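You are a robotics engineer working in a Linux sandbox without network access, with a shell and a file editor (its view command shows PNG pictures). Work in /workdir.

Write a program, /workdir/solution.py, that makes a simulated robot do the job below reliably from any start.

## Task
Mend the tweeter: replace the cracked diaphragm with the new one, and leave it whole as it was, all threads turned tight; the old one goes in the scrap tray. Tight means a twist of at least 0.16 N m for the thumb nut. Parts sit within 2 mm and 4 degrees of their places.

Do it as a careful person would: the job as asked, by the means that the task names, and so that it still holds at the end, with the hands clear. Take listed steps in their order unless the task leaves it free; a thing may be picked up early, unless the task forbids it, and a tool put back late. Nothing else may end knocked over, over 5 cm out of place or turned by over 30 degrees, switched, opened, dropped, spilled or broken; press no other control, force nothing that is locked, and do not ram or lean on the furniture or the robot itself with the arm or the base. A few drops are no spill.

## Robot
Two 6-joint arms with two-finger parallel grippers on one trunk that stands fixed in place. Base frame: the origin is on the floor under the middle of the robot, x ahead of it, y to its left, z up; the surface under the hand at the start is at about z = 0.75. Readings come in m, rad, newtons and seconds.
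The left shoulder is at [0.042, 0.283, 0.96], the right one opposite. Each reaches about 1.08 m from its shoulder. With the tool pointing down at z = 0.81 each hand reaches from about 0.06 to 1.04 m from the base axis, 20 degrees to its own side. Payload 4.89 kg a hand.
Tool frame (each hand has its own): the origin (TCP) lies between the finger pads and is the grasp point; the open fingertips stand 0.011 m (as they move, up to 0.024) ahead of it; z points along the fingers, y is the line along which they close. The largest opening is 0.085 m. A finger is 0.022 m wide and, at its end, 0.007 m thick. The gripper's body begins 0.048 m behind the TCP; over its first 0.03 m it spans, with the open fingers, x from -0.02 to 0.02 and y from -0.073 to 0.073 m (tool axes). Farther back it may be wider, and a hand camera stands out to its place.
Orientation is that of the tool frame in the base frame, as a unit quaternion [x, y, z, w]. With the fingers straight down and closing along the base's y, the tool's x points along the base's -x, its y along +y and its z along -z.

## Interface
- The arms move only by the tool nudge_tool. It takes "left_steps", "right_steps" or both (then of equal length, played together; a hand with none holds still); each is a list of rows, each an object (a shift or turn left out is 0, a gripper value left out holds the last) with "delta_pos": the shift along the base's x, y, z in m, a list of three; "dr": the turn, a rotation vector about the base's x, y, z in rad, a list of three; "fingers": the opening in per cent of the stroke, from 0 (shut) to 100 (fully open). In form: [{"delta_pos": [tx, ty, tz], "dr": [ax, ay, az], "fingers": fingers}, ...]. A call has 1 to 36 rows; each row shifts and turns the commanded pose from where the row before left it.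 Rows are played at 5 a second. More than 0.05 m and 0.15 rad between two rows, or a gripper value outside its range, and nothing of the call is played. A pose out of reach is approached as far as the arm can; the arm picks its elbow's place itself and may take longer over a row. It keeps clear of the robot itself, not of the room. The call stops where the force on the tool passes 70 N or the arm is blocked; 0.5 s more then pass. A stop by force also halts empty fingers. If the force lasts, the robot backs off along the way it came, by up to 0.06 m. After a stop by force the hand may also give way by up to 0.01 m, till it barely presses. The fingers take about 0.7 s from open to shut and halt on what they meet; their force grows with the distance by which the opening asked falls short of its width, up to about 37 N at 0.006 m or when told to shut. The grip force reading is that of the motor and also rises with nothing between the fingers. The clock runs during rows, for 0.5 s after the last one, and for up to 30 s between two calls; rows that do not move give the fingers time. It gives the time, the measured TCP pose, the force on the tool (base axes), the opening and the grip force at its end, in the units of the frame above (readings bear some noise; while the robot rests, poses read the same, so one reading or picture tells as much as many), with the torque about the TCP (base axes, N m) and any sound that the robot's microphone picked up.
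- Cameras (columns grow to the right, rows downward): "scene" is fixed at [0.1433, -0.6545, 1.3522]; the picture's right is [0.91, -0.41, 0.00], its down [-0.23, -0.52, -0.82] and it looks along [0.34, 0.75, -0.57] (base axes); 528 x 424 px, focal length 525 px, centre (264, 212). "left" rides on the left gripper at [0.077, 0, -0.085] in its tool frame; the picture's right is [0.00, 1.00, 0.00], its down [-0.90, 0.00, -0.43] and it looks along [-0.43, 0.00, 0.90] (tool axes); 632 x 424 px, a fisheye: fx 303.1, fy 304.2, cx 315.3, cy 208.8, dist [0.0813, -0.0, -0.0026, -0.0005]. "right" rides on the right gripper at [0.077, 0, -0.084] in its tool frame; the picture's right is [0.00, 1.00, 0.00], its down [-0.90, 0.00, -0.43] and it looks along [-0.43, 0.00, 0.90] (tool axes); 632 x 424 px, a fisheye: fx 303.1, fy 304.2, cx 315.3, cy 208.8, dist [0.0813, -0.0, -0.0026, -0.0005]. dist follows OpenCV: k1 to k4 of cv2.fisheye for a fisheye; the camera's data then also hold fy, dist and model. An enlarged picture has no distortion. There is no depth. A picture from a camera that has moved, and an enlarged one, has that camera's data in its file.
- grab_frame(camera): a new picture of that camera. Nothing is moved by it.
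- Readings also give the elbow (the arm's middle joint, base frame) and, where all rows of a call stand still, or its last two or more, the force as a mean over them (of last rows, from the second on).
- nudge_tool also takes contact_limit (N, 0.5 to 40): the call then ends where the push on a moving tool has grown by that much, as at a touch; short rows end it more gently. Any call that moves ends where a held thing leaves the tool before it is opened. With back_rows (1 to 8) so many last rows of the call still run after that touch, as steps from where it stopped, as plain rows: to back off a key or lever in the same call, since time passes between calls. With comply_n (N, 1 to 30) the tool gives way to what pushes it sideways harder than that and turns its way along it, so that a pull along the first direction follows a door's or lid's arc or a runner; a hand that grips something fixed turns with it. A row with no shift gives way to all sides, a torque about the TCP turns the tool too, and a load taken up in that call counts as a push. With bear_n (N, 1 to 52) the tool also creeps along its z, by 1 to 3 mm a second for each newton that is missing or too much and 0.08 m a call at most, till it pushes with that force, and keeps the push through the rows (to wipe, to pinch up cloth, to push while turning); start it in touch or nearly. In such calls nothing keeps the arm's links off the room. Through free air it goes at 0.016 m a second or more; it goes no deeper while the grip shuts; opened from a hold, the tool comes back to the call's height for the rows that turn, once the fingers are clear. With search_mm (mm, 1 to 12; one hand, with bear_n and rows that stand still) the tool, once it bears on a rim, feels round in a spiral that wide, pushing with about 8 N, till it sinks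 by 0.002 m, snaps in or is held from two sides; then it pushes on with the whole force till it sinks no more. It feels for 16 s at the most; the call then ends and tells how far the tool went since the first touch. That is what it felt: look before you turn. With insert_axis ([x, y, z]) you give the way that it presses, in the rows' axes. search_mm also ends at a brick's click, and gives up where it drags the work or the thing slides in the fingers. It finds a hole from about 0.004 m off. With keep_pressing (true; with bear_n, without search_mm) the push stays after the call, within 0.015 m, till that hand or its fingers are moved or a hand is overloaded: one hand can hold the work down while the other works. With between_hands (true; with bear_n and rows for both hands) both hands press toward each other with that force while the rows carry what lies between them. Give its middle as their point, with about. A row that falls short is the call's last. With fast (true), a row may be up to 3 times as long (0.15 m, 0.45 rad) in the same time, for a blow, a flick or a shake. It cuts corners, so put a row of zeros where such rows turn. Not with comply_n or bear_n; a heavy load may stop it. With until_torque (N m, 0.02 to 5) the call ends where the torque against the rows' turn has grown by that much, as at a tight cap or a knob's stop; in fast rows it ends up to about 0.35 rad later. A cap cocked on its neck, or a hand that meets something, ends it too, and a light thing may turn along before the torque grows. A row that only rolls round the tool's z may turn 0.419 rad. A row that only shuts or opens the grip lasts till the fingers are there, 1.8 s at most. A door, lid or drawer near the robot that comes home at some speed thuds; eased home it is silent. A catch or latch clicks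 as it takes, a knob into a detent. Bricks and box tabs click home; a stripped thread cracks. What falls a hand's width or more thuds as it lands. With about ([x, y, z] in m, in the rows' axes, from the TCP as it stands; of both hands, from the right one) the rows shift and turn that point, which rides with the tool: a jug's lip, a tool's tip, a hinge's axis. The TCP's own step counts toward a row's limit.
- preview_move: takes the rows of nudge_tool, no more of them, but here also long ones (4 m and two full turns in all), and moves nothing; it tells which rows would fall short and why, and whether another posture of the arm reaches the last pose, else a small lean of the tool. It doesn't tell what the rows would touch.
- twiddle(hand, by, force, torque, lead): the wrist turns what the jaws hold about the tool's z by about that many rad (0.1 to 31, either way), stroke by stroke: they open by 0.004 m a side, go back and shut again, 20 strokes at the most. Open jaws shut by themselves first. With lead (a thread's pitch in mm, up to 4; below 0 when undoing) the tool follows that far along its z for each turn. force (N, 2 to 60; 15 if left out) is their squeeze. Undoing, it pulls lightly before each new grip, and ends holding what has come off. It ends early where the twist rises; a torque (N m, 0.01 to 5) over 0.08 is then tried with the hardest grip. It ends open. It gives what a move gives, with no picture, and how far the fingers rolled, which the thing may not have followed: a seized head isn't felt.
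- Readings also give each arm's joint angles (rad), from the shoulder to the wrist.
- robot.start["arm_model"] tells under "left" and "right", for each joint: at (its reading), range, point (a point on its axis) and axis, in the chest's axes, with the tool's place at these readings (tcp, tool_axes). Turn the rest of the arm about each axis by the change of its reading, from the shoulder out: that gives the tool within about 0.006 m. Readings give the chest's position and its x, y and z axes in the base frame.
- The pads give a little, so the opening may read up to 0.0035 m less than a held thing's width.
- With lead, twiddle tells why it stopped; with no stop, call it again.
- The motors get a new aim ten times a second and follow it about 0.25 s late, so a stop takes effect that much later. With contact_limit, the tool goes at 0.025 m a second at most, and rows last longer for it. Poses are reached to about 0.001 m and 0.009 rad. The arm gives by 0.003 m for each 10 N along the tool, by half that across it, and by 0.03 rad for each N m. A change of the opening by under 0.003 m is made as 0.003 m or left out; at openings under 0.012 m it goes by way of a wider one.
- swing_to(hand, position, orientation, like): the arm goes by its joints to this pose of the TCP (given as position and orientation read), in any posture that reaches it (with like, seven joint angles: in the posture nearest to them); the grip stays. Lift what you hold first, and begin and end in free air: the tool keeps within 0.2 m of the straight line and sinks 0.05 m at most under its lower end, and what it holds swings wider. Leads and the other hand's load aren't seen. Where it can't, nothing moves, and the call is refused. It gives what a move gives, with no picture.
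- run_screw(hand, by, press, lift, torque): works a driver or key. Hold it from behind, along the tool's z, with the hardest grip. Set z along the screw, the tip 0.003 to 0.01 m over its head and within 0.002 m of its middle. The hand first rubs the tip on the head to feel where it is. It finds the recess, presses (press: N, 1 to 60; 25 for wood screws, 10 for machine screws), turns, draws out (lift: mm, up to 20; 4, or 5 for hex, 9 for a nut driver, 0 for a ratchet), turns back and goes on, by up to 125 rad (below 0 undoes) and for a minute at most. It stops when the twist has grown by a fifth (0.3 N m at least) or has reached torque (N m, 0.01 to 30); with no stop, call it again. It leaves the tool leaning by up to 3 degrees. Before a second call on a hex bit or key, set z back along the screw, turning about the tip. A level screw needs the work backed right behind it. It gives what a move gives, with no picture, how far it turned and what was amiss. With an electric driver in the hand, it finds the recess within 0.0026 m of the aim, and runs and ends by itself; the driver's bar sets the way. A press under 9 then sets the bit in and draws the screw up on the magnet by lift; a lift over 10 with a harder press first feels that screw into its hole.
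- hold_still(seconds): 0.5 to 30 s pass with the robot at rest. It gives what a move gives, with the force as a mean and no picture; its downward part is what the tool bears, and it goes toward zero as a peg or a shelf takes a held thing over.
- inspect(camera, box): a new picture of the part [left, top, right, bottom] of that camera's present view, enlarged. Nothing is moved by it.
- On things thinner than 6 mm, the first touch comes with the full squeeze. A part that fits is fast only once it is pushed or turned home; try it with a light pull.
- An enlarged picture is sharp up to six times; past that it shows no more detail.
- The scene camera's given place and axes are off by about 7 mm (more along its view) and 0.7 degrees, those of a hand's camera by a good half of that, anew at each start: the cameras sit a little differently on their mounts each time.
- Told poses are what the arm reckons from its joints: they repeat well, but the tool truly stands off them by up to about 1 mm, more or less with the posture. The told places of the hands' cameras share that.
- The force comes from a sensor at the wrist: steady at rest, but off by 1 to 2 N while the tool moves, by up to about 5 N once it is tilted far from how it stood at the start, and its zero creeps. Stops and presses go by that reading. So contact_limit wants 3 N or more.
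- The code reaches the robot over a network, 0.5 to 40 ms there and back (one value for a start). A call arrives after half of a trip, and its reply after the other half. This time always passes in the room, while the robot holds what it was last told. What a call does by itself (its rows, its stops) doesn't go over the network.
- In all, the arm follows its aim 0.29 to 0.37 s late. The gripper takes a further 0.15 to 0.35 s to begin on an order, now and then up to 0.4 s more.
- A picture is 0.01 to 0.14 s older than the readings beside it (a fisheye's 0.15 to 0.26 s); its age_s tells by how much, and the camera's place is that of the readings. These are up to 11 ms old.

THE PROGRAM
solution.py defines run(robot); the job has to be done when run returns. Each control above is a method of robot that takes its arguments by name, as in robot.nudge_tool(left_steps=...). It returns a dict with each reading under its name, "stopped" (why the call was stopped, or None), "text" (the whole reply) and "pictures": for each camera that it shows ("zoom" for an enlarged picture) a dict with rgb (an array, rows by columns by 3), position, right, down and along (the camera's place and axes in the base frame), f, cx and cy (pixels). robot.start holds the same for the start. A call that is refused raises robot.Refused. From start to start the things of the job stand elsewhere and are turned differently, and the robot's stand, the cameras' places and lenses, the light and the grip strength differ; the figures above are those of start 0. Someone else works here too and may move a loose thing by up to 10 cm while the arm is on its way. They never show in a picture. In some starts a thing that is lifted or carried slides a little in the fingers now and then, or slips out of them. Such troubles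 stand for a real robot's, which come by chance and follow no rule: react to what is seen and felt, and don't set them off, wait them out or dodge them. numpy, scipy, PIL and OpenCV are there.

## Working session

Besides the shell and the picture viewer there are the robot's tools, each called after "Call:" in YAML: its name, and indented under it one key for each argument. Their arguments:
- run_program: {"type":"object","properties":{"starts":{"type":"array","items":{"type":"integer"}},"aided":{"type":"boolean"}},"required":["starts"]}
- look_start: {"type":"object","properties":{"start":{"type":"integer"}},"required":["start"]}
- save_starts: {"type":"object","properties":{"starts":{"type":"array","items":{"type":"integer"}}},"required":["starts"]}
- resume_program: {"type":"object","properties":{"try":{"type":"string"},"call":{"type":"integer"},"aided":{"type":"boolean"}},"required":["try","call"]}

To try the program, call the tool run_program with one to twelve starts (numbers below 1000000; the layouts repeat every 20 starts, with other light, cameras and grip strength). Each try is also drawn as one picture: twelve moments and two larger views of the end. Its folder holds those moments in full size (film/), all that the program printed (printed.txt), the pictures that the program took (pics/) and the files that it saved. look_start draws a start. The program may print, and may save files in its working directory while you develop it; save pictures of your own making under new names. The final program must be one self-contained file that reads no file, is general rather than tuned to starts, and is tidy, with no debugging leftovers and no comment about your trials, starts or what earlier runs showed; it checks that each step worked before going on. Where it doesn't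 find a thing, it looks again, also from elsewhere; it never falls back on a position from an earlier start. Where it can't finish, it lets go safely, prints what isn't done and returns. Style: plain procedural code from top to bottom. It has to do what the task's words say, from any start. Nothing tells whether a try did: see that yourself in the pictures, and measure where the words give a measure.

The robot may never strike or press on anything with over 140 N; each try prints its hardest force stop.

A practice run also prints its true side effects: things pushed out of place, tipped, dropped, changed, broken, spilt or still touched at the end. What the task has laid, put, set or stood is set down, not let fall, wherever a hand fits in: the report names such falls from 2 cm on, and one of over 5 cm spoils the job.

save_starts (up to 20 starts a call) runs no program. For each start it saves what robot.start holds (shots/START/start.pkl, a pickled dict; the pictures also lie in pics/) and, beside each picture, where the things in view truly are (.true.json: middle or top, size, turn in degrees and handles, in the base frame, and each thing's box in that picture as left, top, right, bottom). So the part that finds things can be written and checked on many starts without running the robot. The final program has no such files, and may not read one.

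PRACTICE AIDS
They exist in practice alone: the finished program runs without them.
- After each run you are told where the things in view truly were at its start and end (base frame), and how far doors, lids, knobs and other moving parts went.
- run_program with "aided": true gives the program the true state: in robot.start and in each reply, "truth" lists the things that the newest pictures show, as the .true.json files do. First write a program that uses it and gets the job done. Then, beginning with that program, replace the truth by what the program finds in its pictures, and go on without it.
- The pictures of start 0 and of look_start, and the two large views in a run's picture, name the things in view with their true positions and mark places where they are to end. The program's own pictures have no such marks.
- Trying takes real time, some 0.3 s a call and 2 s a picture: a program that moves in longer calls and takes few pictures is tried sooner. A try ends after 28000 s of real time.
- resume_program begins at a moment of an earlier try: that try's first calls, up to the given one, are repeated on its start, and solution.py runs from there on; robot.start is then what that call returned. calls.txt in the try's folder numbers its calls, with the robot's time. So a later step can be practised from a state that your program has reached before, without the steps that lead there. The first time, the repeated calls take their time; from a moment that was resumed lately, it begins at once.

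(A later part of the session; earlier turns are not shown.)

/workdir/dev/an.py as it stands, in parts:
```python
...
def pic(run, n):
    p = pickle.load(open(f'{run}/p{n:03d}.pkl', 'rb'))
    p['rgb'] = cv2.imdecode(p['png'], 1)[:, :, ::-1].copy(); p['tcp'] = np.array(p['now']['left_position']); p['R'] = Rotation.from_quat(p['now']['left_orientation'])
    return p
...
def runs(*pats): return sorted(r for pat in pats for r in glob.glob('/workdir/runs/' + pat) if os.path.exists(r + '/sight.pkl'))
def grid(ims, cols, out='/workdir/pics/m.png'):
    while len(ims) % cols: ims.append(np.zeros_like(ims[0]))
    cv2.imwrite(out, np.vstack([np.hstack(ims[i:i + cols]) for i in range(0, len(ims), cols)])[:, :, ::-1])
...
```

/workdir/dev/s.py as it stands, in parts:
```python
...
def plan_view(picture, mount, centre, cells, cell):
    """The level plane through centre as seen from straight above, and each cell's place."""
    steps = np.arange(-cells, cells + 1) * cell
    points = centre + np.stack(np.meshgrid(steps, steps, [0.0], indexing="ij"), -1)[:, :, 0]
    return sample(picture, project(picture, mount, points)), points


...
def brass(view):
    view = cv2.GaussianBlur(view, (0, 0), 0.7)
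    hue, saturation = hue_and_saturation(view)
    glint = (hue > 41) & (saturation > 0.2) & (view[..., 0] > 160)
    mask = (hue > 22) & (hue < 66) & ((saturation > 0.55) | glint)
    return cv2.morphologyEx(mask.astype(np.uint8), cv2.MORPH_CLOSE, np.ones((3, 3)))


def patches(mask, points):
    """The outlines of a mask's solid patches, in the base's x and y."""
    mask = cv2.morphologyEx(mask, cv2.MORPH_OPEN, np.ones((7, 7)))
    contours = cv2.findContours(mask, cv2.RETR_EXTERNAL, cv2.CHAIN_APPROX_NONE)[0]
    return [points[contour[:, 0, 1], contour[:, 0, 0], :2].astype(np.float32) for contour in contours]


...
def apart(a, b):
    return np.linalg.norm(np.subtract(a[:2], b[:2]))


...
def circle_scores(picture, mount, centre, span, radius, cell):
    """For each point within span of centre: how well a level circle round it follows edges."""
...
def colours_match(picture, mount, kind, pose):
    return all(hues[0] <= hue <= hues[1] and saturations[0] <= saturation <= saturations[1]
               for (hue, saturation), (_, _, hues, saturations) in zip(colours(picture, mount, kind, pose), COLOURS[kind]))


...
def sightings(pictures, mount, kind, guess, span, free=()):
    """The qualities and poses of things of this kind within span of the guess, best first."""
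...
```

Call:
run_program:
  starts: [66,60,62,71]
  aided: true

```text
start 66: the program ran to its end; ended at 1050 s after 661 calls; force stops 0; side effects: none; picture: runs/024_start66/film.png
truly, at the start (base frame, m): new diaphragm middle [0.387, 0.052, 0.768], turned -90.0 degrees; tweeter cover middle [0.342, 0.18, 0.822], turned -90.0 degrees; thumb nut middle [0.379, 0.18, 0.846], turned -90.0 degrees; thumb nut middle [0.324, 0.212, 0.846], turned -90.0 degrees; thumb nut middle [0.324, 0.148, 0.846], turned -90.0 degrees; scrap tray top [0.327, -0.065, 0.764], turned -90.0 degrees; tweeter leaflet middle [0.551, 0.088, 0.881], turned -90.0 degrees; heavy stapler lever middle [0.787, 0.385, 0.954], turned to -0.0 degrees (shut 0.0, open 32.0); adding machine six key middle [0.733, -0.079, 0.793], slid to -0.0 (shut 0.0, open 0.003); adding machine five key middle [0.733, -0.051, 0.793], slid to -0.0 (shut 0.0, open 0.003); adding machine minus key middle [0.733, -0.107, 0.793], slid to -0.0 (shut 0.0, open 0.003); adding machine four key middle [0.733, -0.023, 0.793], slid to -0.0 (shut 0.0, open 0.003); adding machine nine key middle [0.761, -0.079, 0.799], slid to -0.0 (shut 0.0, open 0.003); adding machine eight key middle [0.761, -0.051, 0.799], slid to -0.0 (shut 0.0, open 0.003); adding machine clear key middle [0.761, -0.107, 0.799], slid to -0.0 (shut 0.0, open 0.003); adding machine seven key middle [0.761, -0.023, 0.799], slid to -0.0 (shut 0.0, open 0.003)
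truly, at the end (base frame, m): new diaphragm middle [0.387, 0.052, 0.768], turned -90.0 degrees; tweeter cover middle [0.342, 0.18, 0.822], turned -90.0 degrees; thumb nut middle [0.379, 0.18, 0.846], turned -90.0 degrees; thumb nut middle [0.323, 0.212, 0.846], turned -44.0 degrees; thumb nut middle [0.323, 0.148, 0.846], turned -90.0 degrees; scrap tray top [0.327, -0.065, 0.764], turned -90.0 degrees; tweeter magnet middle [0.342, 0.18, 0.804], turned -90.0 degrees; repair work board middle [0.342, 0.18, 0.758], turned -90.0 degrees; paper roll middle [0.525, 0.355, 0.778], turned 180.0 degrees; tweeter leaflet middle [0.551, 0.088, 0.881], turned -90.0 degrees; staple strip middle [0.53, 0.44, 0.755], turned -90.0 degrees; scrap tray middle [0.327, -0.065, 0.772], turned -90.0 degrees; wad of receipts middle [0.38, -0.62, 0.754], turned -76.0 degrees; pencil middle [0.59, 0.525, 0.753], turned -90.0 degrees; tax form middle [0.285, -0.67, 0.756], its own corners [[0.121, -0.61, 0.735], [0.186, -0.816, 0.751], [0.451, -0.73, 0.758], [0.384, -0.524, 0.758]], 100% lying open; letter middle [0.568, -0.3, 0.752], turned -178.0 degrees
truly, parts that move: heavy stapler lever turns from 0 (shut) to 32 (open) degrees: -0 at the start, -0 to -0 on the way, -0 at the end; adding machine six key slides from 0 (shut) to 3 (open) mm: -0 at the start, -0 to -0 on the way, -0 at the end; adding machine five key slides from 0 (shut) to 3 (open) mm: -0 at the start, -0 to -0 on the way, -0 at the end; adding machine minus key slides from 0 (shut) to 3 (open) mm: -0 at the start, -0 to -0 on the way, -0 at the end; adding machine four key slides from 0 (shut) to 3 (open) mm: -0 at the start, -0 to -0 on the way, -0 at the end; adding machine nine key slides from 0 (shut) to 3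 (open) mm: -0 at the start, -0 to -0 on the way, -0 at the end; adding machine eight key slides from 0 (shut) to 3 (open) mm: -0 at the start, -0 to -0 on the way, -0 at the end; adding machine clear key slides from 0 (shut) to 3 (open) mm: -0 at the start, -0 to -0 on the way, -0 at the end
ready: the tweeter was not found
0 axis z 0 took 88
1 axis z 0 took 91
2 axis z 0 took 90
3 axis z -1 took 128
t 1050.4 floor 0.7597 mount [0.0004 0.0013 0.0019 0.0047 0.0044 0.0043]

start 60: the program ran to its end; ended at 864 s after 564 calls; force stops 0; side effects: none; picture: runs/024_start60/film.png
truly, at the start (base frame, m): new diaphragm middle [0.487, -0.098, 0.768], turned -90.0 degrees; tweeter cover middle [0.442, 0.03, 0.822], turned -90.0 degrees; thumb nut middle [0.479, 0.03, 0.846], turned -90.0 degrees; thumb nut middle [0.424, 0.062, 0.846], turned -90.0 degrees; thumb nut middle [0.423, -0.002, 0.846], turned -90.0 degrees; scrap tray top [0.427, -0.215, 0.764], turned -90.0 degrees; adding machine total key middle [0.779, -0.229, 0.781], slid to -0.0 (shut 0.0, open 0.003); adding machine plus key middle [0.806, -0.257, 0.787], slid to -0.0 (shut 0.0, open 0.003); adding machine three key middle [0.806, -0.229, 0.787], slid to -0.0 (shut 0.0, open 0.003); adding machine zero key middle [0.779, -0.201, 0.781], slid to -0.0 (shut 0.0, open 0.003); adding machine minus key middle [0.833, -0.257, 0.793], slid to -0.0 (shut 0.0, open 0.003); adding machine two key middle [0.806, -0.201, 0.787], slid to -0.0 (shut 0.0, open 0.003); adding machine six key middle [0.833, -0.229, 0.793], slid to -0.0 (shut 0.0, open 0.003); adding machine clear key middle [0.861, -0.257, 0.799], slid to -0.0 (shut 0.0, open 0.003); adding machine five key middle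 [0.833, -0.201, 0.793], slid to -0.0 (shut 0.0, open 0.003); adding machine one key middle [0.806, -0.173, 0.787], slid to -0.0 (shut 0.0, open 0.003)
truly, at the end (base frame, m): new diaphragm middle [0.487, -0.098, 0.768], turned -90.0 degrees; tweeter cover middle [0.442, 0.03, 0.822], turned -90.0 degrees; thumb nut middle [0.479, 0.03, 0.846], turned -90.0 degrees; thumb nut middle [0.424, 0.062, 0.846], turned -136.0 degrees; thumb nut middle [0.423, -0.002, 0.846], turned -90.0 degrees; scrap tray top [0.427, -0.215, 0.764], turned -90.0 degrees; tweeter magnet middle [0.442, 0.03, 0.804], turned -90.0 degrees; repair work board middle [0.442, 0.03, 0.758], turned -90.0 degrees; paper roll middle [0.625, 0.205, 0.778], turned 180.0 degrees; tweeter leaflet middle [0.65, -0.06, 0.881], turned -90.0 degrees; staple strip middle [0.63, 0.29, 0.755], turned -90.0 degrees; scrap tray middle [0.427, -0.215, 0.772], turned -90.0 degrees; pencil middle [0.69, 0.375, 0.753], turned -90.0 degrees; letter middle [0.668, -0.45, 0.752], turned -178.0 degrees; letter middle [0.668, -0.45, 0.751], turned 180.0 degrees; pencil middle [0.69, 0.399, 0.753], turned -90.0 degrees
truly, parts that move: adding machine total key slides from 0 (shut) to 3 (open) mm: -0 at the start, -0 to -0 on the way, -0 at the end; adding machine plus key slides from 0 (shut) to 3 (open) mm: -0 at the start, -0 to -0 on the way, -0 at the end; adding machine three key slides from 0 (shut) to 3 (open) mm: -0 at the start, -0 to -0 on the way, -0 at the end; adding machine zero key slides from 0 (shut) to 3 (open) mm: -0 at the start, -0 to -0 on the way, -0 at the end; adding machine minus key slides from 0 (shut) to 3 (open) mm: -0 at the start, -0 to -0 on the way, -0 at the end; adding machine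 two key slides from 0 (shut) to 3 (open) mm: -0 at the start, -0 to -0 on the way, -0 at the end; adding machine six key slides from 0 (shut) to 3 (open) mm: -0 at the start, -0 to -0 on the way, -0 at the end; adding machine clear key slides from 0 (shut) to 3 (open) mm: -0 at the start, -0 to -0 on the way, -0 at the end
topple it slipped out of the fingers
0 axis z 1 took 0
topple it slipped out of the fingers
test: it slipped out of the fingers
1 axis z -1 took 107
topple it slipped out of the fingers
2 axis z -1 took 126
3 axis z 0 took 125
t 864.4 floor 0.7598 mount [-0.0029 -0.0003  0.009  -0.     -0.0006  0.0004]

start 62: the program ran to its end; ended at 993 s after 626 calls; force stops 0; side effects: none; picture: runs/024_start62/film.png
truly, at the start (base frame, m): new diaphragm middle [0.437, -0.048, 0.768], turned -90.0 degrees; tweeter cover middle [0.392, 0.08, 0.822], turned -90.0 degrees; thumb nut middle [0.429, 0.08, 0.846], turned -90.0 degrees; thumb nut middle [0.374, 0.112, 0.846], turned -90.0 degrees; thumb nut middle [0.374, 0.048, 0.846], turned -90.0 degrees; scrap tray top [0.377, -0.165, 0.764], turned -90.0 degrees; heavy stapler lever middle [0.837, 0.285, 0.954], turned to -0.0 degrees (shut 0.0, open 32.0); paper roll middle [0.575, 0.255, 0.778], turned 180.0 degrees; tweeter leaflet middle [0.612, -0.02, 0.881], turned -90.0 degrees; staple strip middle [0.58, 0.34, 0.755], turned -90.0 degrees; adding machine total key middle [0.729, -0.179, 0.781], slid to -0.0 (shut 0.0, open 0.003); pencil middle [0.64, 0.425, 0.753], turned -90.0 degrees; adding machine zero key middle [0.729, -0.151, 0.781], slid to -0.0 (shut 0.0, open 0.003); adding machine plus key middle [0.756, -0.207, 0.787], slid to -0.0 (shut 0.0, open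 0.003); pencil middle [0.64, 0.449, 0.753], turned -90.0 degrees; heavy stapler middle [0.82, 0.285, 0.802], turned -90.0 degrees
truly, at the end (base frame, m): new diaphragm middle [0.437, -0.048, 0.768], turned -90.0 degrees; tweeter cover middle [0.392, 0.08, 0.822], turned -90.0 degrees; thumb nut middle [0.429, 0.08, 0.846], turned -90.0 degrees; thumb nut middle [0.374, 0.112, 0.846], turned 85.0 degrees; thumb nut middle [0.373, 0.048, 0.846], turned -90.0 degrees; scrap tray top [0.377, -0.165, 0.764], turned -90.0 degrees; tweeter magnet middle [0.392, 0.08, 0.804], turned -90.0 degrees; repair work board middle [0.392, 0.08, 0.758], turned -90.0 degrees; paper roll middle [0.575, 0.255, 0.778], turned 180.0 degrees; tweeter leaflet middle [0.612, -0.02, 0.881], turned -90.0 degrees; staple strip middle [0.58, 0.34, 0.755], turned -90.0 degrees; scrap tray middle [0.377, -0.165, 0.772], turned -90.0 degrees; letter middle [0.618, -0.4, 0.752], turned -178.0 degrees; letter middle [0.618, -0.4, 0.751], turned 180.0 degrees; pencil middle [0.64, 0.425, 0.753], turned -90.0 degrees; wad of receipts middle [0.43, -0.72, 0.754], turned -76.0 degrees
truly, parts that move: heavy stapler lever turns from 0 (shut) to 32 (open) degrees: -0 at the start, -0 to -0 on the way, -0 at the end; adding machine total key slides from 0 (shut) to 3 (open) mm: -0 at the start, -0 to -0 on the way, -0 at the end; adding machine zero key slides from 0 (shut) to 3 (open) mm: -0 at the start, -0 to -0 on the way, -0 at the end; adding machine plus key slides from 0 (shut) to 3 (open) mm: -0 at the start, -0 to -0 on the way, -0 at the end; adding machine three key slides from 0 (shut) to 3 (open) mm: -0 at the start, -0 to -0 on the way, -0 at the end; adding machine two key slides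 from 0 (shut) to 3 (open) mm: -0 at the start, -0 to -0 on the way, -0 at the end; adding machine one key slides from 0 (shut) to 3 (open) mm: -0 at the start, -0 to -0 on the way, -0 at the end; adding machine minus key slides from 0 (shut) to 3 (open) mm: -0 at the start, -0 to -0 on the way, -0 at the end
0 axis z 0 took 124
1 axis z -1 took 126
2 axis z 0 took 89
3 axis z -1 took 124
t 992.6 floor 0.7594 mount [ 0.0015 -0.0003 -0.0008 -0.0021 -0.0002  0.0052]

start 71: the program ran to its end; ended at 895 s after 562 calls; force stops 0; side effects: none; picture: runs/024_start71/film.png
truly, at the start (base frame, m): new diaphragm middle [0.387, 0.002, 0.768], turned -90.0 degrees; tweeter cover middle [0.342, 0.13, 0.822], turned -90.0 degrees; thumb nut middle [0.379, 0.13, 0.846], turned -90.0 degrees; thumb nut middle [0.324, 0.162, 0.846], turned -90.0 degrees; thumb nut middle [0.324, 0.098, 0.846], turned -90.0 degrees; scrap tray top [0.327, -0.115, 0.764], turned -90.0 degrees; heavy stapler lever middle [0.787, 0.335, 0.954], turned to -0.0 degrees (shut 0.0, open 32.0); tweeter leaflet middle [0.551, -0.018, 0.881], turned -93.0 degrees; label printer print key middle [0.763, 0.595, 0.836], slid to -0.0 (shut 0.0, open 0.003); adding machine zero key middle [0.679, -0.101, 0.781], slid to -0.0 (shut 0.0, open 0.003); adding machine total key middle [0.679, -0.129, 0.781], slid to -0.0 (shut 0.0, open 0.003); adding machine two key middle [0.706, -0.101, 0.787], slid to -0.0 (shut 0.0, open 0.003); adding machine one key middle [0.706, -0.073, 0.787], slid to -0.0 (shut 0.0, open 0.003); adding machine three key middle [0.706, -0.129, 0.787], slid to -0.0 (shut 0.0, open 0.003); adding machine plus key middle [0.706, -0.157, 0.787], slid to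 -0.0 (shut 0.0, open 0.003); pencil sharpener middle [0.84, 0.51, 0.807], turned -90.0 degrees
truly, at the end (base frame, m): new diaphragm middle [0.387, 0.002, 0.768], turned -90.0 degrees; tweeter cover middle [0.342, 0.13, 0.822], turned -90.0 degrees; thumb nut middle [0.379, 0.131, 0.846], turned -90.0 degrees; thumb nut middle [0.323, 0.162, 0.846], turned -179.0 degrees; thumb nut middle [0.323, 0.098, 0.846], turned -90.0 degrees; scrap tray top [0.327, -0.115, 0.764], turned -90.0 degrees; tweeter magnet middle [0.342, 0.13, 0.804], turned -90.0 degrees; repair work board middle [0.342, 0.13, 0.758], turned -90.0 degrees; paper roll middle [0.525, 0.305, 0.778], turned 180.0 degrees; tweeter leaflet middle [0.551, -0.018, 0.881], turned -93.0 degrees; staple strip middle [0.53, 0.39, 0.755], turned -90.0 degrees; scrap tray middle [0.327, -0.115, 0.772], turned -90.0 degrees; wad of receipts middle [0.38, -0.67, 0.754], turned -76.0 degrees; letter middle [0.568, -0.35, 0.752], turned -178.0 degrees; letter middle [0.568, -0.35, 0.751], turned 180.0 degrees; pencil middle [0.59, 0.475, 0.753], turned -90.0 degrees
truly, parts that move: heavy stapler lever turns from 0 (shut) to 32 (open) degrees: -0 at the start, -0 to -0 on the way, -0 at the end; label printer print key slides from 0 (shut) to 3 (open) mm: -0 at the start, -0 to -0 on the way, -0 at the end; adding machine zero key slides from 0 (shut) to 3 (open) mm: -0 at the start, -0 to -0 on the way, -0 at the end; adding machine total key slides from 0 (shut) to 3 (open) mm: -0 at the start, -0 to -0 on the way, -0 at the end; adding machine two key slides from 0 (shut) to 3 (open) mm: -0 at the start, -0 to -0 on the way, -0 at the end; adding machine one key slides from 0 (shut) to 3 (open) mm: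 -0 at the start, -0 to -0 on the way, -0 at the end; adding machine three key slides from 0 (shut) to 3 (open) mm: -0 at the start, -0 to -0 on the way, -0 at the end; adding machine plus key slides from 0 (shut) to 3 (open) mm: -0 at the start, -0 to -0 on the way, -0 at the end
topple the fingers did not close on it
0 axis z 1 took 0
1 axis z -1 took 124
2 axis z 0 took 86
3 axis z -1 took 127
t 894.8 floor 0.7598 mount [-0.0016 -0.0016 -0.0037  0.0039  0.0059  0.0037]
```

```bash
cd /workdir && sed -n 1,40p runs/024_start66/log.txt | cut -c1-330 | grep -v "^  [a-z]"; grep -h "LIE" runs/024_*/log.txt | awk '{print $4,$8,$9,$10,$11,$12,$13,$14,$15,$16,$17,$18,$19,$20}' | sort | awk 'NR<=12 || NR%5==0'
```

```text
== get_ready ['new diaphragm'] t 0.0
   pic 1 grab_frame
   see nut pic 1 0.17s  | q=0.62 [0.3247 0.2098 0.836 ] [0. 0. 0.] col=[37.04  0.84] err=[ 0.7 -2.2  0. ] yaw=0.0 tilt=0 | q=0.52 [0.3794 0.1776 0.836 ] [0. 0. 0.] col=[36.    0.87] err=[ 0.4 -2.4  0. ] yaw=0.0 tilt=0 | q=0.51 [0.4889 0.0311 0.836 ] [0. 0. 0.] col=[35.77  0.55] err=[ 109.9 -148.9    0. ] yaw=0.0 tilt=0
   pic 2 grab_frame
   see nut pic 2 0.19s  | q=0.54 [0.502  0.0534 0.836 ] [0. 0. 0.] col=[36.33  0.59] err=[ 123.  -126.6    0. ] yaw=0.0 tilt=0 | q=0.52 [0.4854 0.0128 0.836 ] [0. 0. 0.] col=[38.53  0.59] err=[ 106.4 -167.2    0. ] yaw=0.0 tilt=0 | q=0.48 [0.3811 0.1765 0.836 ] [0. 0. 0.] col=[39.26  0.77] err=[ 2.1 -3.5  0. ] yaw=0.0 tilt=0
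   pic 3 grab_frame
   see nut pic 3 0.15s  | q=0.49 [0.377 0.177 0.836] [0. 0. 0.] col=[39.18  0.74] err=[-2. -3.  0.] yaw=0.0 tilt=0 | q=0.46 [0.3223 0.2109 0.836 ] [0. 0. 0.] col=[43.67  0.66] err=[-1.7 -1.1  0. ] yaw=0.0 tilt=0 | q=0.43 [0.3292 0.2314 0.836 ] [0. 0. 0.] col=[30.9   0.33] err=[ 5.2 19.4  0. ] yaw=0.0 tilt=0
   pic 4 grab_frame
   see nut pic 4 0.11s  NONE truth [([0.379, 0.18, 0.846], 0), ([0.324, 0.212, 0.846], 0), ([0.324, 0.148, 0.846], 0)]
   pic 5 grab_frame
   see nut pic 5 0.21s  | q=0.67 [0.3785 0.1766 0.836 ] [0. 0. 0.] col=[35.5   0.84] err=[-0.5 -3.4  0. ] yaw=0.0 tilt=0 | q=0.54 [0.325  0.2097 0.836 ] [0. 0. 0.] col=[35.54  0.84] err=[ 1.  -2.3  0. ] yaw=0.0 tilt=0 | q=0.51 [ 0.1836 -0.0338  0.836 ] [0. 0. 0.] col=[37.09  0.34] err=[-140.4 -181.8    0. ] yaw=0.0 tilt=0
TROUBLE in get_ready/find_tweeter the tweeter was not found
== get_ready ['new diaphragm'] t 22.5
   pic 6 grab_frame
   see nut pic 6 0.19s  | q=0.58 [0.3793 0.1783 0.836 ] [0. 0. 0.] col=[35.16  0.86] err=[ 0.3 -1.7  0. ] yaw=0.0 tilt=0 | q=0.56 [0.3245 0.2099 0.836 ] [0. 0. 0.] col=[37.24  0.85] err=[ 0.5 -2.1  0. ] yaw=0.0 tilt=0 | q=0.53 [ 0.4614 -0.0083  0.836 ] [0. 0. 0.] col=[40.87  0.34] err=[  82.4 -188.3    0. ] yaw=0.0 tilt=0
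   pic 7 inspect
   see nut pic 7 0.06s  | q=0.94 [0.3783 0.1786 0.8367] [0. 0. 0.] col=[36.28  0.85] err=[-0.7 -1.4  0.7] yaw=0.0 tilt=0 | q=0.93 [0.3212 0.1477 0.8397] [0. 0. 0.] col=[36.51  0.84] err=[-2.8 -0.3  3.7] yaw=0.0 tilt=0 | q=0.90 [0.3219 0.2108 0.8393] [0. 0. 0.] col=[36.05  0.86] err=[-2.1 -1.2  3.3] yaw=0.0 tilt=0
q=0.26 0.7598] tilt 180 bearing 90 | truth [0.424, -0.002, 0.846] 0 -90.0 
q=0.84 tilt 90 bearing -110 | truth [0.35, 0.339, 0.77] 71 129.0  
q=0.87 tilt 90 bearing -70 | truth [0.41, 0.288, 0.77] 71 -118.0  
q=0.89 tilt 90 bearing -90 | truth [0.355, 0.348, 0.77] 71 -31.0  
q=0.90 tilt 0 bearing -180 | truth [0.323, 0.162, 0.846] 0 -179.0  
q=0.90 tilt 0 bearing -180 | truth [0.323, 0.212, 0.846] 0 -44.0  
q=0.90 tilt 90 bearing 100 | truth [0.362, 0.345, 0.77] 71 -171.0  
q=0.90 tilt 90 bearing 80 | truth [0.358, 0.382, 0.771] 90 175.0  
q=0.90 tilt 90 bearing 90 | truth [0.36, 0.395, 0.77] 71 -11.0  
q=0.90 tilt 90 bearing 90 | truth [0.362, 0.345, 0.77] 71 8.0  
q=0.90 tilt 90 bearing 90 | truth [0.407, 0.295, 0.77] 71 139.0  
q=0.90 tilt 90 bearing 90 | truth [0.452, 0.245, 0.77] 71 -151.0  
q=0.91 tilt 90 bearing -40 | truth [0.268, 0.029, 0.771] 90 -134.0  
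q=0.91 tilt 90 bearing 90 | truth [0.405, 0.281, 0.771] 90 -4.0  
q=0.93 0.7594] tilt 90 bearing -90 | truth [0.371, -0.03, 0.771] 90 -177.0 
q=0.93 tilt 0 bearing -180 | truth [0.386, 0.273, 0.77] 0 63.0  
q=0.93 tilt 180 bearing 90 | truth [0.358, 0.381, 0.77] 180 21.0  
q=0.93 tilt 90 bearing -80 | truth [0.437, 0.263, 0.771] 90 13.0  
q=0.94 0.7598] tilt 180 bearing 90 | truth [0.321, -0.011, 0.77] 180 -48.0 
q=0.94 tilt 0 bearing -180 | truth [0.374, 0.112, 0.846] 0 85.0  
q=0.94 tilt 180 bearing 90 | truth [0.321, 0.02, 0.77] 180 132.0  
q=0.95 tilt 0 bearing -180 | truth [0.357, 0.338, 0.77] 0 -161.0  
q=0.95 tilt 180 bearing 90 | truth [0.388, 0.266, 0.77] 180 179.0  
```

```bash
cd /workdir && grep -B3 "TROUBLE" runs/024_start60/log.txt runs/024_start71/log.txt -h | cut -c1-260
```

```text
  fetch/reach_for        t=163.2 d=[   0.     0.  -123.7] w=[0. 0. 0.]  [5] -> p=[ 0.4217 -0.0861  0.7956] q6=0.737 F=[0.8, 0.0, 0.4] Tz=0.01 gap=0.0328 g=0.2  
  fetch/squeeze          t=165.1 d=[0. 0. 0.] w=[0 0 0] [18.0]  -> p=[ 0.4217 -0.0861  0.7957] q6=0.737 F=[0.4, 0.2, 0.1] Tz=0.01 gap=0.0212 g=19.6  
  _topple                t=166.6 d=[  0.    0.  108.6] w=[0. 0. 0.]   -> p=[ 0.4215 -0.0863  0.904 ] q6=0.737 F=[0.3, 0.2, -0.1] Tz=0.01 gap=0.0176 g=0.0 STOP stopped in row 5 (left hand): the held thing left the tool; the commanded pose is now the measured on
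TROUBLE in _topple it slipped out of the fingers
--
  _topple                t=192.5 d=[  0.    0.  108.3] w=[0. 0. 0.]   -> p=[ 0.4187 -0.0976  0.9043] q6=0.75 F=[-0.8, -0.5, -0.7] Tz=0.01 gap=0.0212 g=19.7  
  _topple                t=193.7 d=[0. 0. 0.] w=[0.    0.    1.227]   -> p=[ 0.4187 -0.0975  0.9038] q6=1.967 F=[0.0, 0.0, -0.5] Tz=0.0 gap=0.0212 g=20.1  
  _topple                t=194.9 d=[ 21.4 347.1   0.5] w=[-0.702  0.25   0.01 ]   -> p=[0.4253 0.0173 0.9049] q6=1.702 F=[0.5, -0.7, -1.7] Tz=-0.01 gap=0.0181 g=0.1 STOP stopped in row 4 (left hand): the held thing left the tool; the commanded pose is now the 
TROUBLE in _topple it slipped out of the fingers
--
  fetch/reach_for        t=302.2 d=[   0.     0.  -130.5] w=[0. 0. 0.]  [5] -> p=[0.4524 0.2336 0.7884] q6=1.904 F=[-0.6, 0.6, 2.1] Tz=-0.01 gap=0.0328 g=0.1  
  fetch/squeeze          t=303.4 d=[0. 0. 0.] w=[0 0 0] [18.0]  -> p=[0.4524 0.2336 0.7886] q6=1.904 F=[-0.4, 0.2, 1.8] Tz=0.0 gap=0.0216 g=19.4  
  stand_up/feel_down     t=304.9 d=[  0.    0.  115.7] w=[0. 0. 0.]   -> p=[0.4523 0.2334 0.9043] q6=1.909 F=[-1.6, 0.7, 1.0] Tz=-0.07 gap=0.0172 g=0.0 STOP stopped in row 5 (left hand): the held thing left the tool; the commanded pose is now the measured one 
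TROUBLE in _test/stand_up/feel_down it slipped out of the fingers
--
  fetch/reach_for        t=366.9 d=[   0.     0.  -133.9] w=[0. 0. 0.]  [5] -> p=[0.43   0.2395 0.7855] q6=0.12 F=[-0.4, 0.1, 1.0] Tz=0.01 gap=0.0328 g=0.1  
  fetch/squeeze          t=368.2 d=[0. 0. 0.] w=[0 0 0] [18.0]  -> p=[0.4301 0.2395 0.7857] q6=0.12 F=[-0.1, 0.4, 1.1] Tz=0.0 gap=0.0229 g=16.7  
  _topple/feel_down      t=369.6 d=[  0.    0.  118.6] w=[0. 0. 0.]   -> p=[0.4296 0.2392 0.876 ] q6=0.119 F=[-0.6, -0.1, 0.1] Tz=0.0 gap=0.0176 g=0.1 STOP stopped in row 4 (left hand): the held thing left the tool; the commanded pose is now the measured one 
TROUBLE in _topple/feel_down it slipped out of the fingers
--
  fetch/reach_for        t=166.0 d=[   0.     0.  -123.3] w=[0. 0. 0.]  [5] -> p=[0.3224 0.0155 0.7966] q6=0.965 F=[0.2, 0.2, 0.3] Tz=0.0 gap=0.0327 g=0.2  
  fetch/squeeze          t=167.3 d=[0. 0. 0.] w=[0 0 0] [18.0]  -> p=[0.3224 0.0155 0.7966] q6=0.965 F=[-0.1, -0.1, -0.1] Tz=0.0 gap=0.0175 g=0.0  
  squeeze/release        t=168.9 d=[0. 0. 0.] w=[0 0 0] [33.0]  -> p=[0.3224 0.0155 0.7966] q6=0.965 F=[0.2, -0.1, 0.5] Tz=0.01 gap=0.0327 g=0.0  
TROUBLE in _topple/fetch/squeeze the fingers did not close on it
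```

```bash
cd /workdir/dev && python3 - <<'E'
from an import *
import s
from itertools import combinations
def tri(nuts):
    return [np.mean(t,axis=0) for t in combinations(nuts,3) if all(abs(s.apart(a,b)-0.0641)<0.006 for a,b in combinations(t,2))]
res=[];R=[];F=[]
for run in runs('01[4-9]*','02*'):
    for n in range(1,8):
        p=pic(run,n)
        if p.get('model')!='fisheye' or 'find_tweeter' not in p['stack']: continue
        C=[t['centre'] for t in p['truth'] if t['name']=='thumb nut']
        if len(C)<3: continue
        view,pts=s.plan_view(p,p['mount'],np.r_[p['tcp'][:2],0.76+0.095],300,0.001)
        P=[]
        for x in s.patches(s.brass(view),pts):
            c,r=cv2.minEnclosingCircle(x*1000); a=cv2.contourArea(x*1000); c=np.array(c)/1000
            real=min(s.apart(c,t) for t in C)<0.012
            (R if real else F).append((r,a/(np.pi*r*r)))
            if 9.5<r<16 and a/(np.pi*r*r)>0.6: P.append(c)
        T=tri(P); c=np.mean(C,0)
        circ=tri([pose[:2] for q,pose in s.sightings([p],p['mount'],'nut',np.r_[p['tcp'][:2],0.836,0,0,0],0.3)])
        res.append((run[-11:],n,sum(s.apart(t,c)<0.012 for t in T),sum(s.apart(t,c)>=0.012 for t in T),len(circ)))
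print(len(res),'blob ok',sum(r[2]>0 for r in res),'false',sum(r[3] for r in res),'circle ok',sum(r[4]>0 for r in res))
print([r for r in res if r[2]==0 or r[4]==0 or r[3]])
print(np.percentile(R,[0,1,5,50,95,99,100],axis=0).T)
E
```

```text
61 blob ok 29 false 0 circle ok 51
[('015_start21', 1, 0, 0, 1), ('015_start21', 5, 0, 0, 0), ('015_start22', 1, 0, 0, 1), ('015_start22', 3, 0, 0, 1), ('015_start22', 5, 0, 0, 1), ('015_start22', 7, 0, 0, 0), ('016_start22', 1, 0, 0, 1), ('016_start27', 1, 0, 0, 1), ('016_start28', 1, 0, 0, 1), ('019_start29', 1, 0, 0, 1), ('019_start30', 1, 0, 0, 1), ('019_start31', 1, 0, 0, 1), ('019_start33', 2, 0, 0, 0), ('019_start33', 3, 0, 0, 0), ('019_start33', 4, 0, 0, 0), ('019_start33', 5, np.int64(1), np.int64(0), 0), ('019_start34', 1, 0, 0, 1), ('019_start37', 1, 0, 0, 1), ('020_start41', 1, 0, 0, 1), ('020_start42', 1, 0, 0, 1), ('020_start57', 1, 0, 0, 1), ('022_start47', 1, 0, 0, 1), ('022_start48', 1, 0, 0, 1), ('022_start49', 1, 0, 0, 1), ('022_start50', 1, 0, 0, 1), ('023_start67', 1, 0, 0, 1), ('023_start68', 1, 0, 0, 1), ('023_start69', 1, 0, 0, 1), ('023_start74', 1, 0, 0, 1), ('024_start62', 1, 0, 0, 1), ('024_start66', 1, np.int64(1), np.int64(0), 0), ('024_start66', 2, 0, 0, 0), ('024_start66', 4, 0, 0, 0), ('024_start66', 5, np.int64(1), np.int64(0), 0), ('024_start71', 1, 0, 0, 1)]
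[[12.23 12.66 12.84 14.19 17.96 24.41 43.14]
 [ 0.22  0.51  0.64  0.8   0.86  0.88  0.88]]
```

```bash
cd /workdir/dev && python3 - <<'E'
from an import *
import s
ims=[]
for run,n in (('019_start29',1),('023_start68',1),('024_start66',1),('024_start66',2),('019_start33',2),('019_start33',4)):
    p=pic('/workdir/runs/'+run,n)
    C=np.mean([t['centre'] for t in p['truth'] if t['name']=='thumb nut'],0); print(p['tcp'],C)
    view,pts=s.plan_view(p,p['mount'],np.r_[C[:2],0.855],90,0.001)
    m=s.brass(view)
    a=cv2.resize(view.astype(np.uint8),None,fx=2,fy=2); b=a.copy(); b[cv2.resize(m,None,fx=2,fy=2)>0]=(255,0,255)
    ims+= [a,b]
grid(ims,4)
E
```

```text
[0.4  0.1  1.11] [0.34 0.13 0.85]
[0.4  0.1  1.11] [0.34 0.13 0.85]
[0.4  0.1  1.11] [0.34 0.18 0.85]
[ 0.4  -0.12  1.11] [0.34 0.18 0.85]
[ 0.4  -0.12  1.11] [0.34 0.13 0.85]
[0.55 0.1  1.11] [0.34 0.13 0.85]
```

View /workdir/pics/m.png

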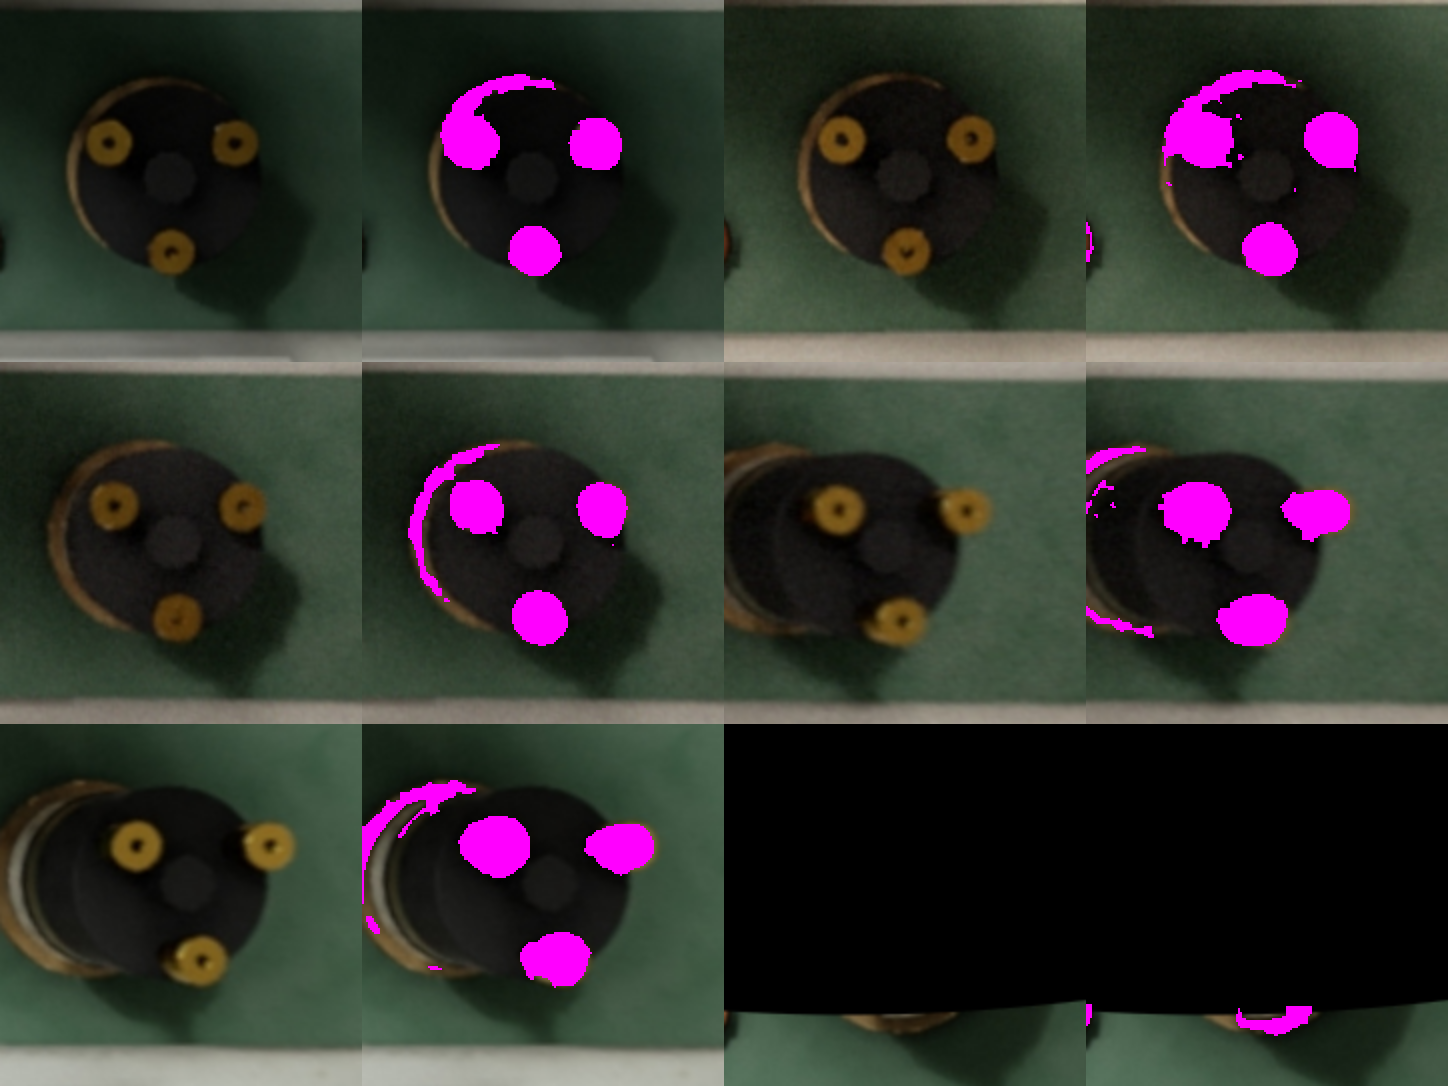

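```bash
cd /workdir/dev && python3 - <<'E'
from an import *
import s
from itertools import combinations
res=[];TS=[];FS=[]
for run in runs('01[4-9]*','02*'):
    for n in range(1,8):
        p=pic(run,n)
        if p.get('model')!='fisheye' or 'find_tweeter' not in p['stack']: continue
        C=[t['centre'] for t in p['truth'] if t['name']=='thumb nut']
        if len(C)<3: continue
        c=np.mean(C,0); m=p['mount']
        scores,points=s.circle_scores(p,m,np.r_[p['tcp'][:2],0.857],0.3,0.0114,0.001)
        peaks=(scores==cv2.dilate(scores,np.ones((7,7))))&(scores>0.15)
        o=np.argsort(-scores[peaks])[:30]
        cand=[(sc,pt,k) for k,(sc,pt) in enumerate(zip(scores[peaks][o],points[peaks][o])) if s.colours_match(p,m,'nut',np.r_[pt-0.021*s.UP,0,0,0])]
        real=[x for x in cand if min(s.apart(x[1],t) for t in C)<0.012]; fake=[x for x in cand if min(s.apart(x[1],t) for t in C)>=0.012]
        T=[(min(x[0] for x in t),np.mean([x[1] for x in t],0)) for t in combinations(cand,3) if all(abs(s.apart(a[1],b[1])-0.0641)<0.005 for a,b in combinations(t,2))]
        tt=[q for q,t in T if s.apart(t,c)<0.012]; ff=[q for q,t in T if s.apart(t,c)>=0.012]
        TS+=[max(tt)] if tt else []; FS+=ff
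        if not tt or ff or run.endswith(('66','33')): print(run[-11:],n,p['tcp'][:2],np.round(tt,2),np.round(ff,2),'real',[(round(float(x[0]),2),x[2]) for x in real][:4],'fake',len(fake),np.round([x[0] for x in fake[:3]],2))
print(len(TS),np.percentile(TS,[0,5,50,100]),FS)
E
```

```text
015_start22 7 [0.55 0.1 ] [] [] real [(0.98, 0)] fake 3 [0.58 0.57 0.54]
019_start33 1 [0.4 0.1] [0.89] [] real [(0.95, 2), (0.89, 3)] fake 6 [0.96 0.77 0.63]
019_start33 2 [ 0.4  -0.12] [] [0.82] real [] fake 14 [0.97 0.91 0.82]
019_start33 3 [0.4  0.34] [] [0.94] real [(0.94, 2)] fake 3 [0.99 0.97 0.43]
019_start33 4 [0.55 0.1 ] [] [] real [] fake 5 [0.52 0.5  0.49]
019_start33 5 [0.28 0.1 ] [0.89] [] real [(0.96, 0), (0.93, 1), (0.89, 3)] fake 6 [0.66 0.54 0.52]
023_start66 1 [0.4 0.1] [0.89] [] real [(0.93, 0), (0.9, 1), (0.89, 2)] fake 7 [0.86 0.61 0.59]
024_start66 1 [0.4 0.1] [0.89] [] real [(0.91, 0), (0.89, 2), (0.89, 4)] fake 7 [0.87 0.6  0.59]
024_start66 2 [ 0.4  -0.12] [] [] real [(0.96, 0), (0.75, 2)] fake 10 [0.6  0.54 0.52]
024_start66 3 [0.4  0.34] [0.97] [] real [(0.99, 0), (0.98, 1), (0.97, 2)] fake 4 [0.46 0.44 0.43]
024_start66 4 [0.55 0.1 ] [] [] real [] fake 2 [0.55 0.54]
024_start66 5 [0.28 0.1 ] [0.83] [] real [(0.93, 0), (0.89, 2), (0.83, 4)] fake 6 [0.75 0.73 0.67]
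024_start66 6 [0.4 0.1] [0.86] [] real [(0.93, 0), (0.92, 1), (0.86, 6)] fake 6 [0.88 0.61 0.58]
55 [0.8  0.83 0.88 0.97] [np.float32(0.817504), np.float32(0.9381803)]
```

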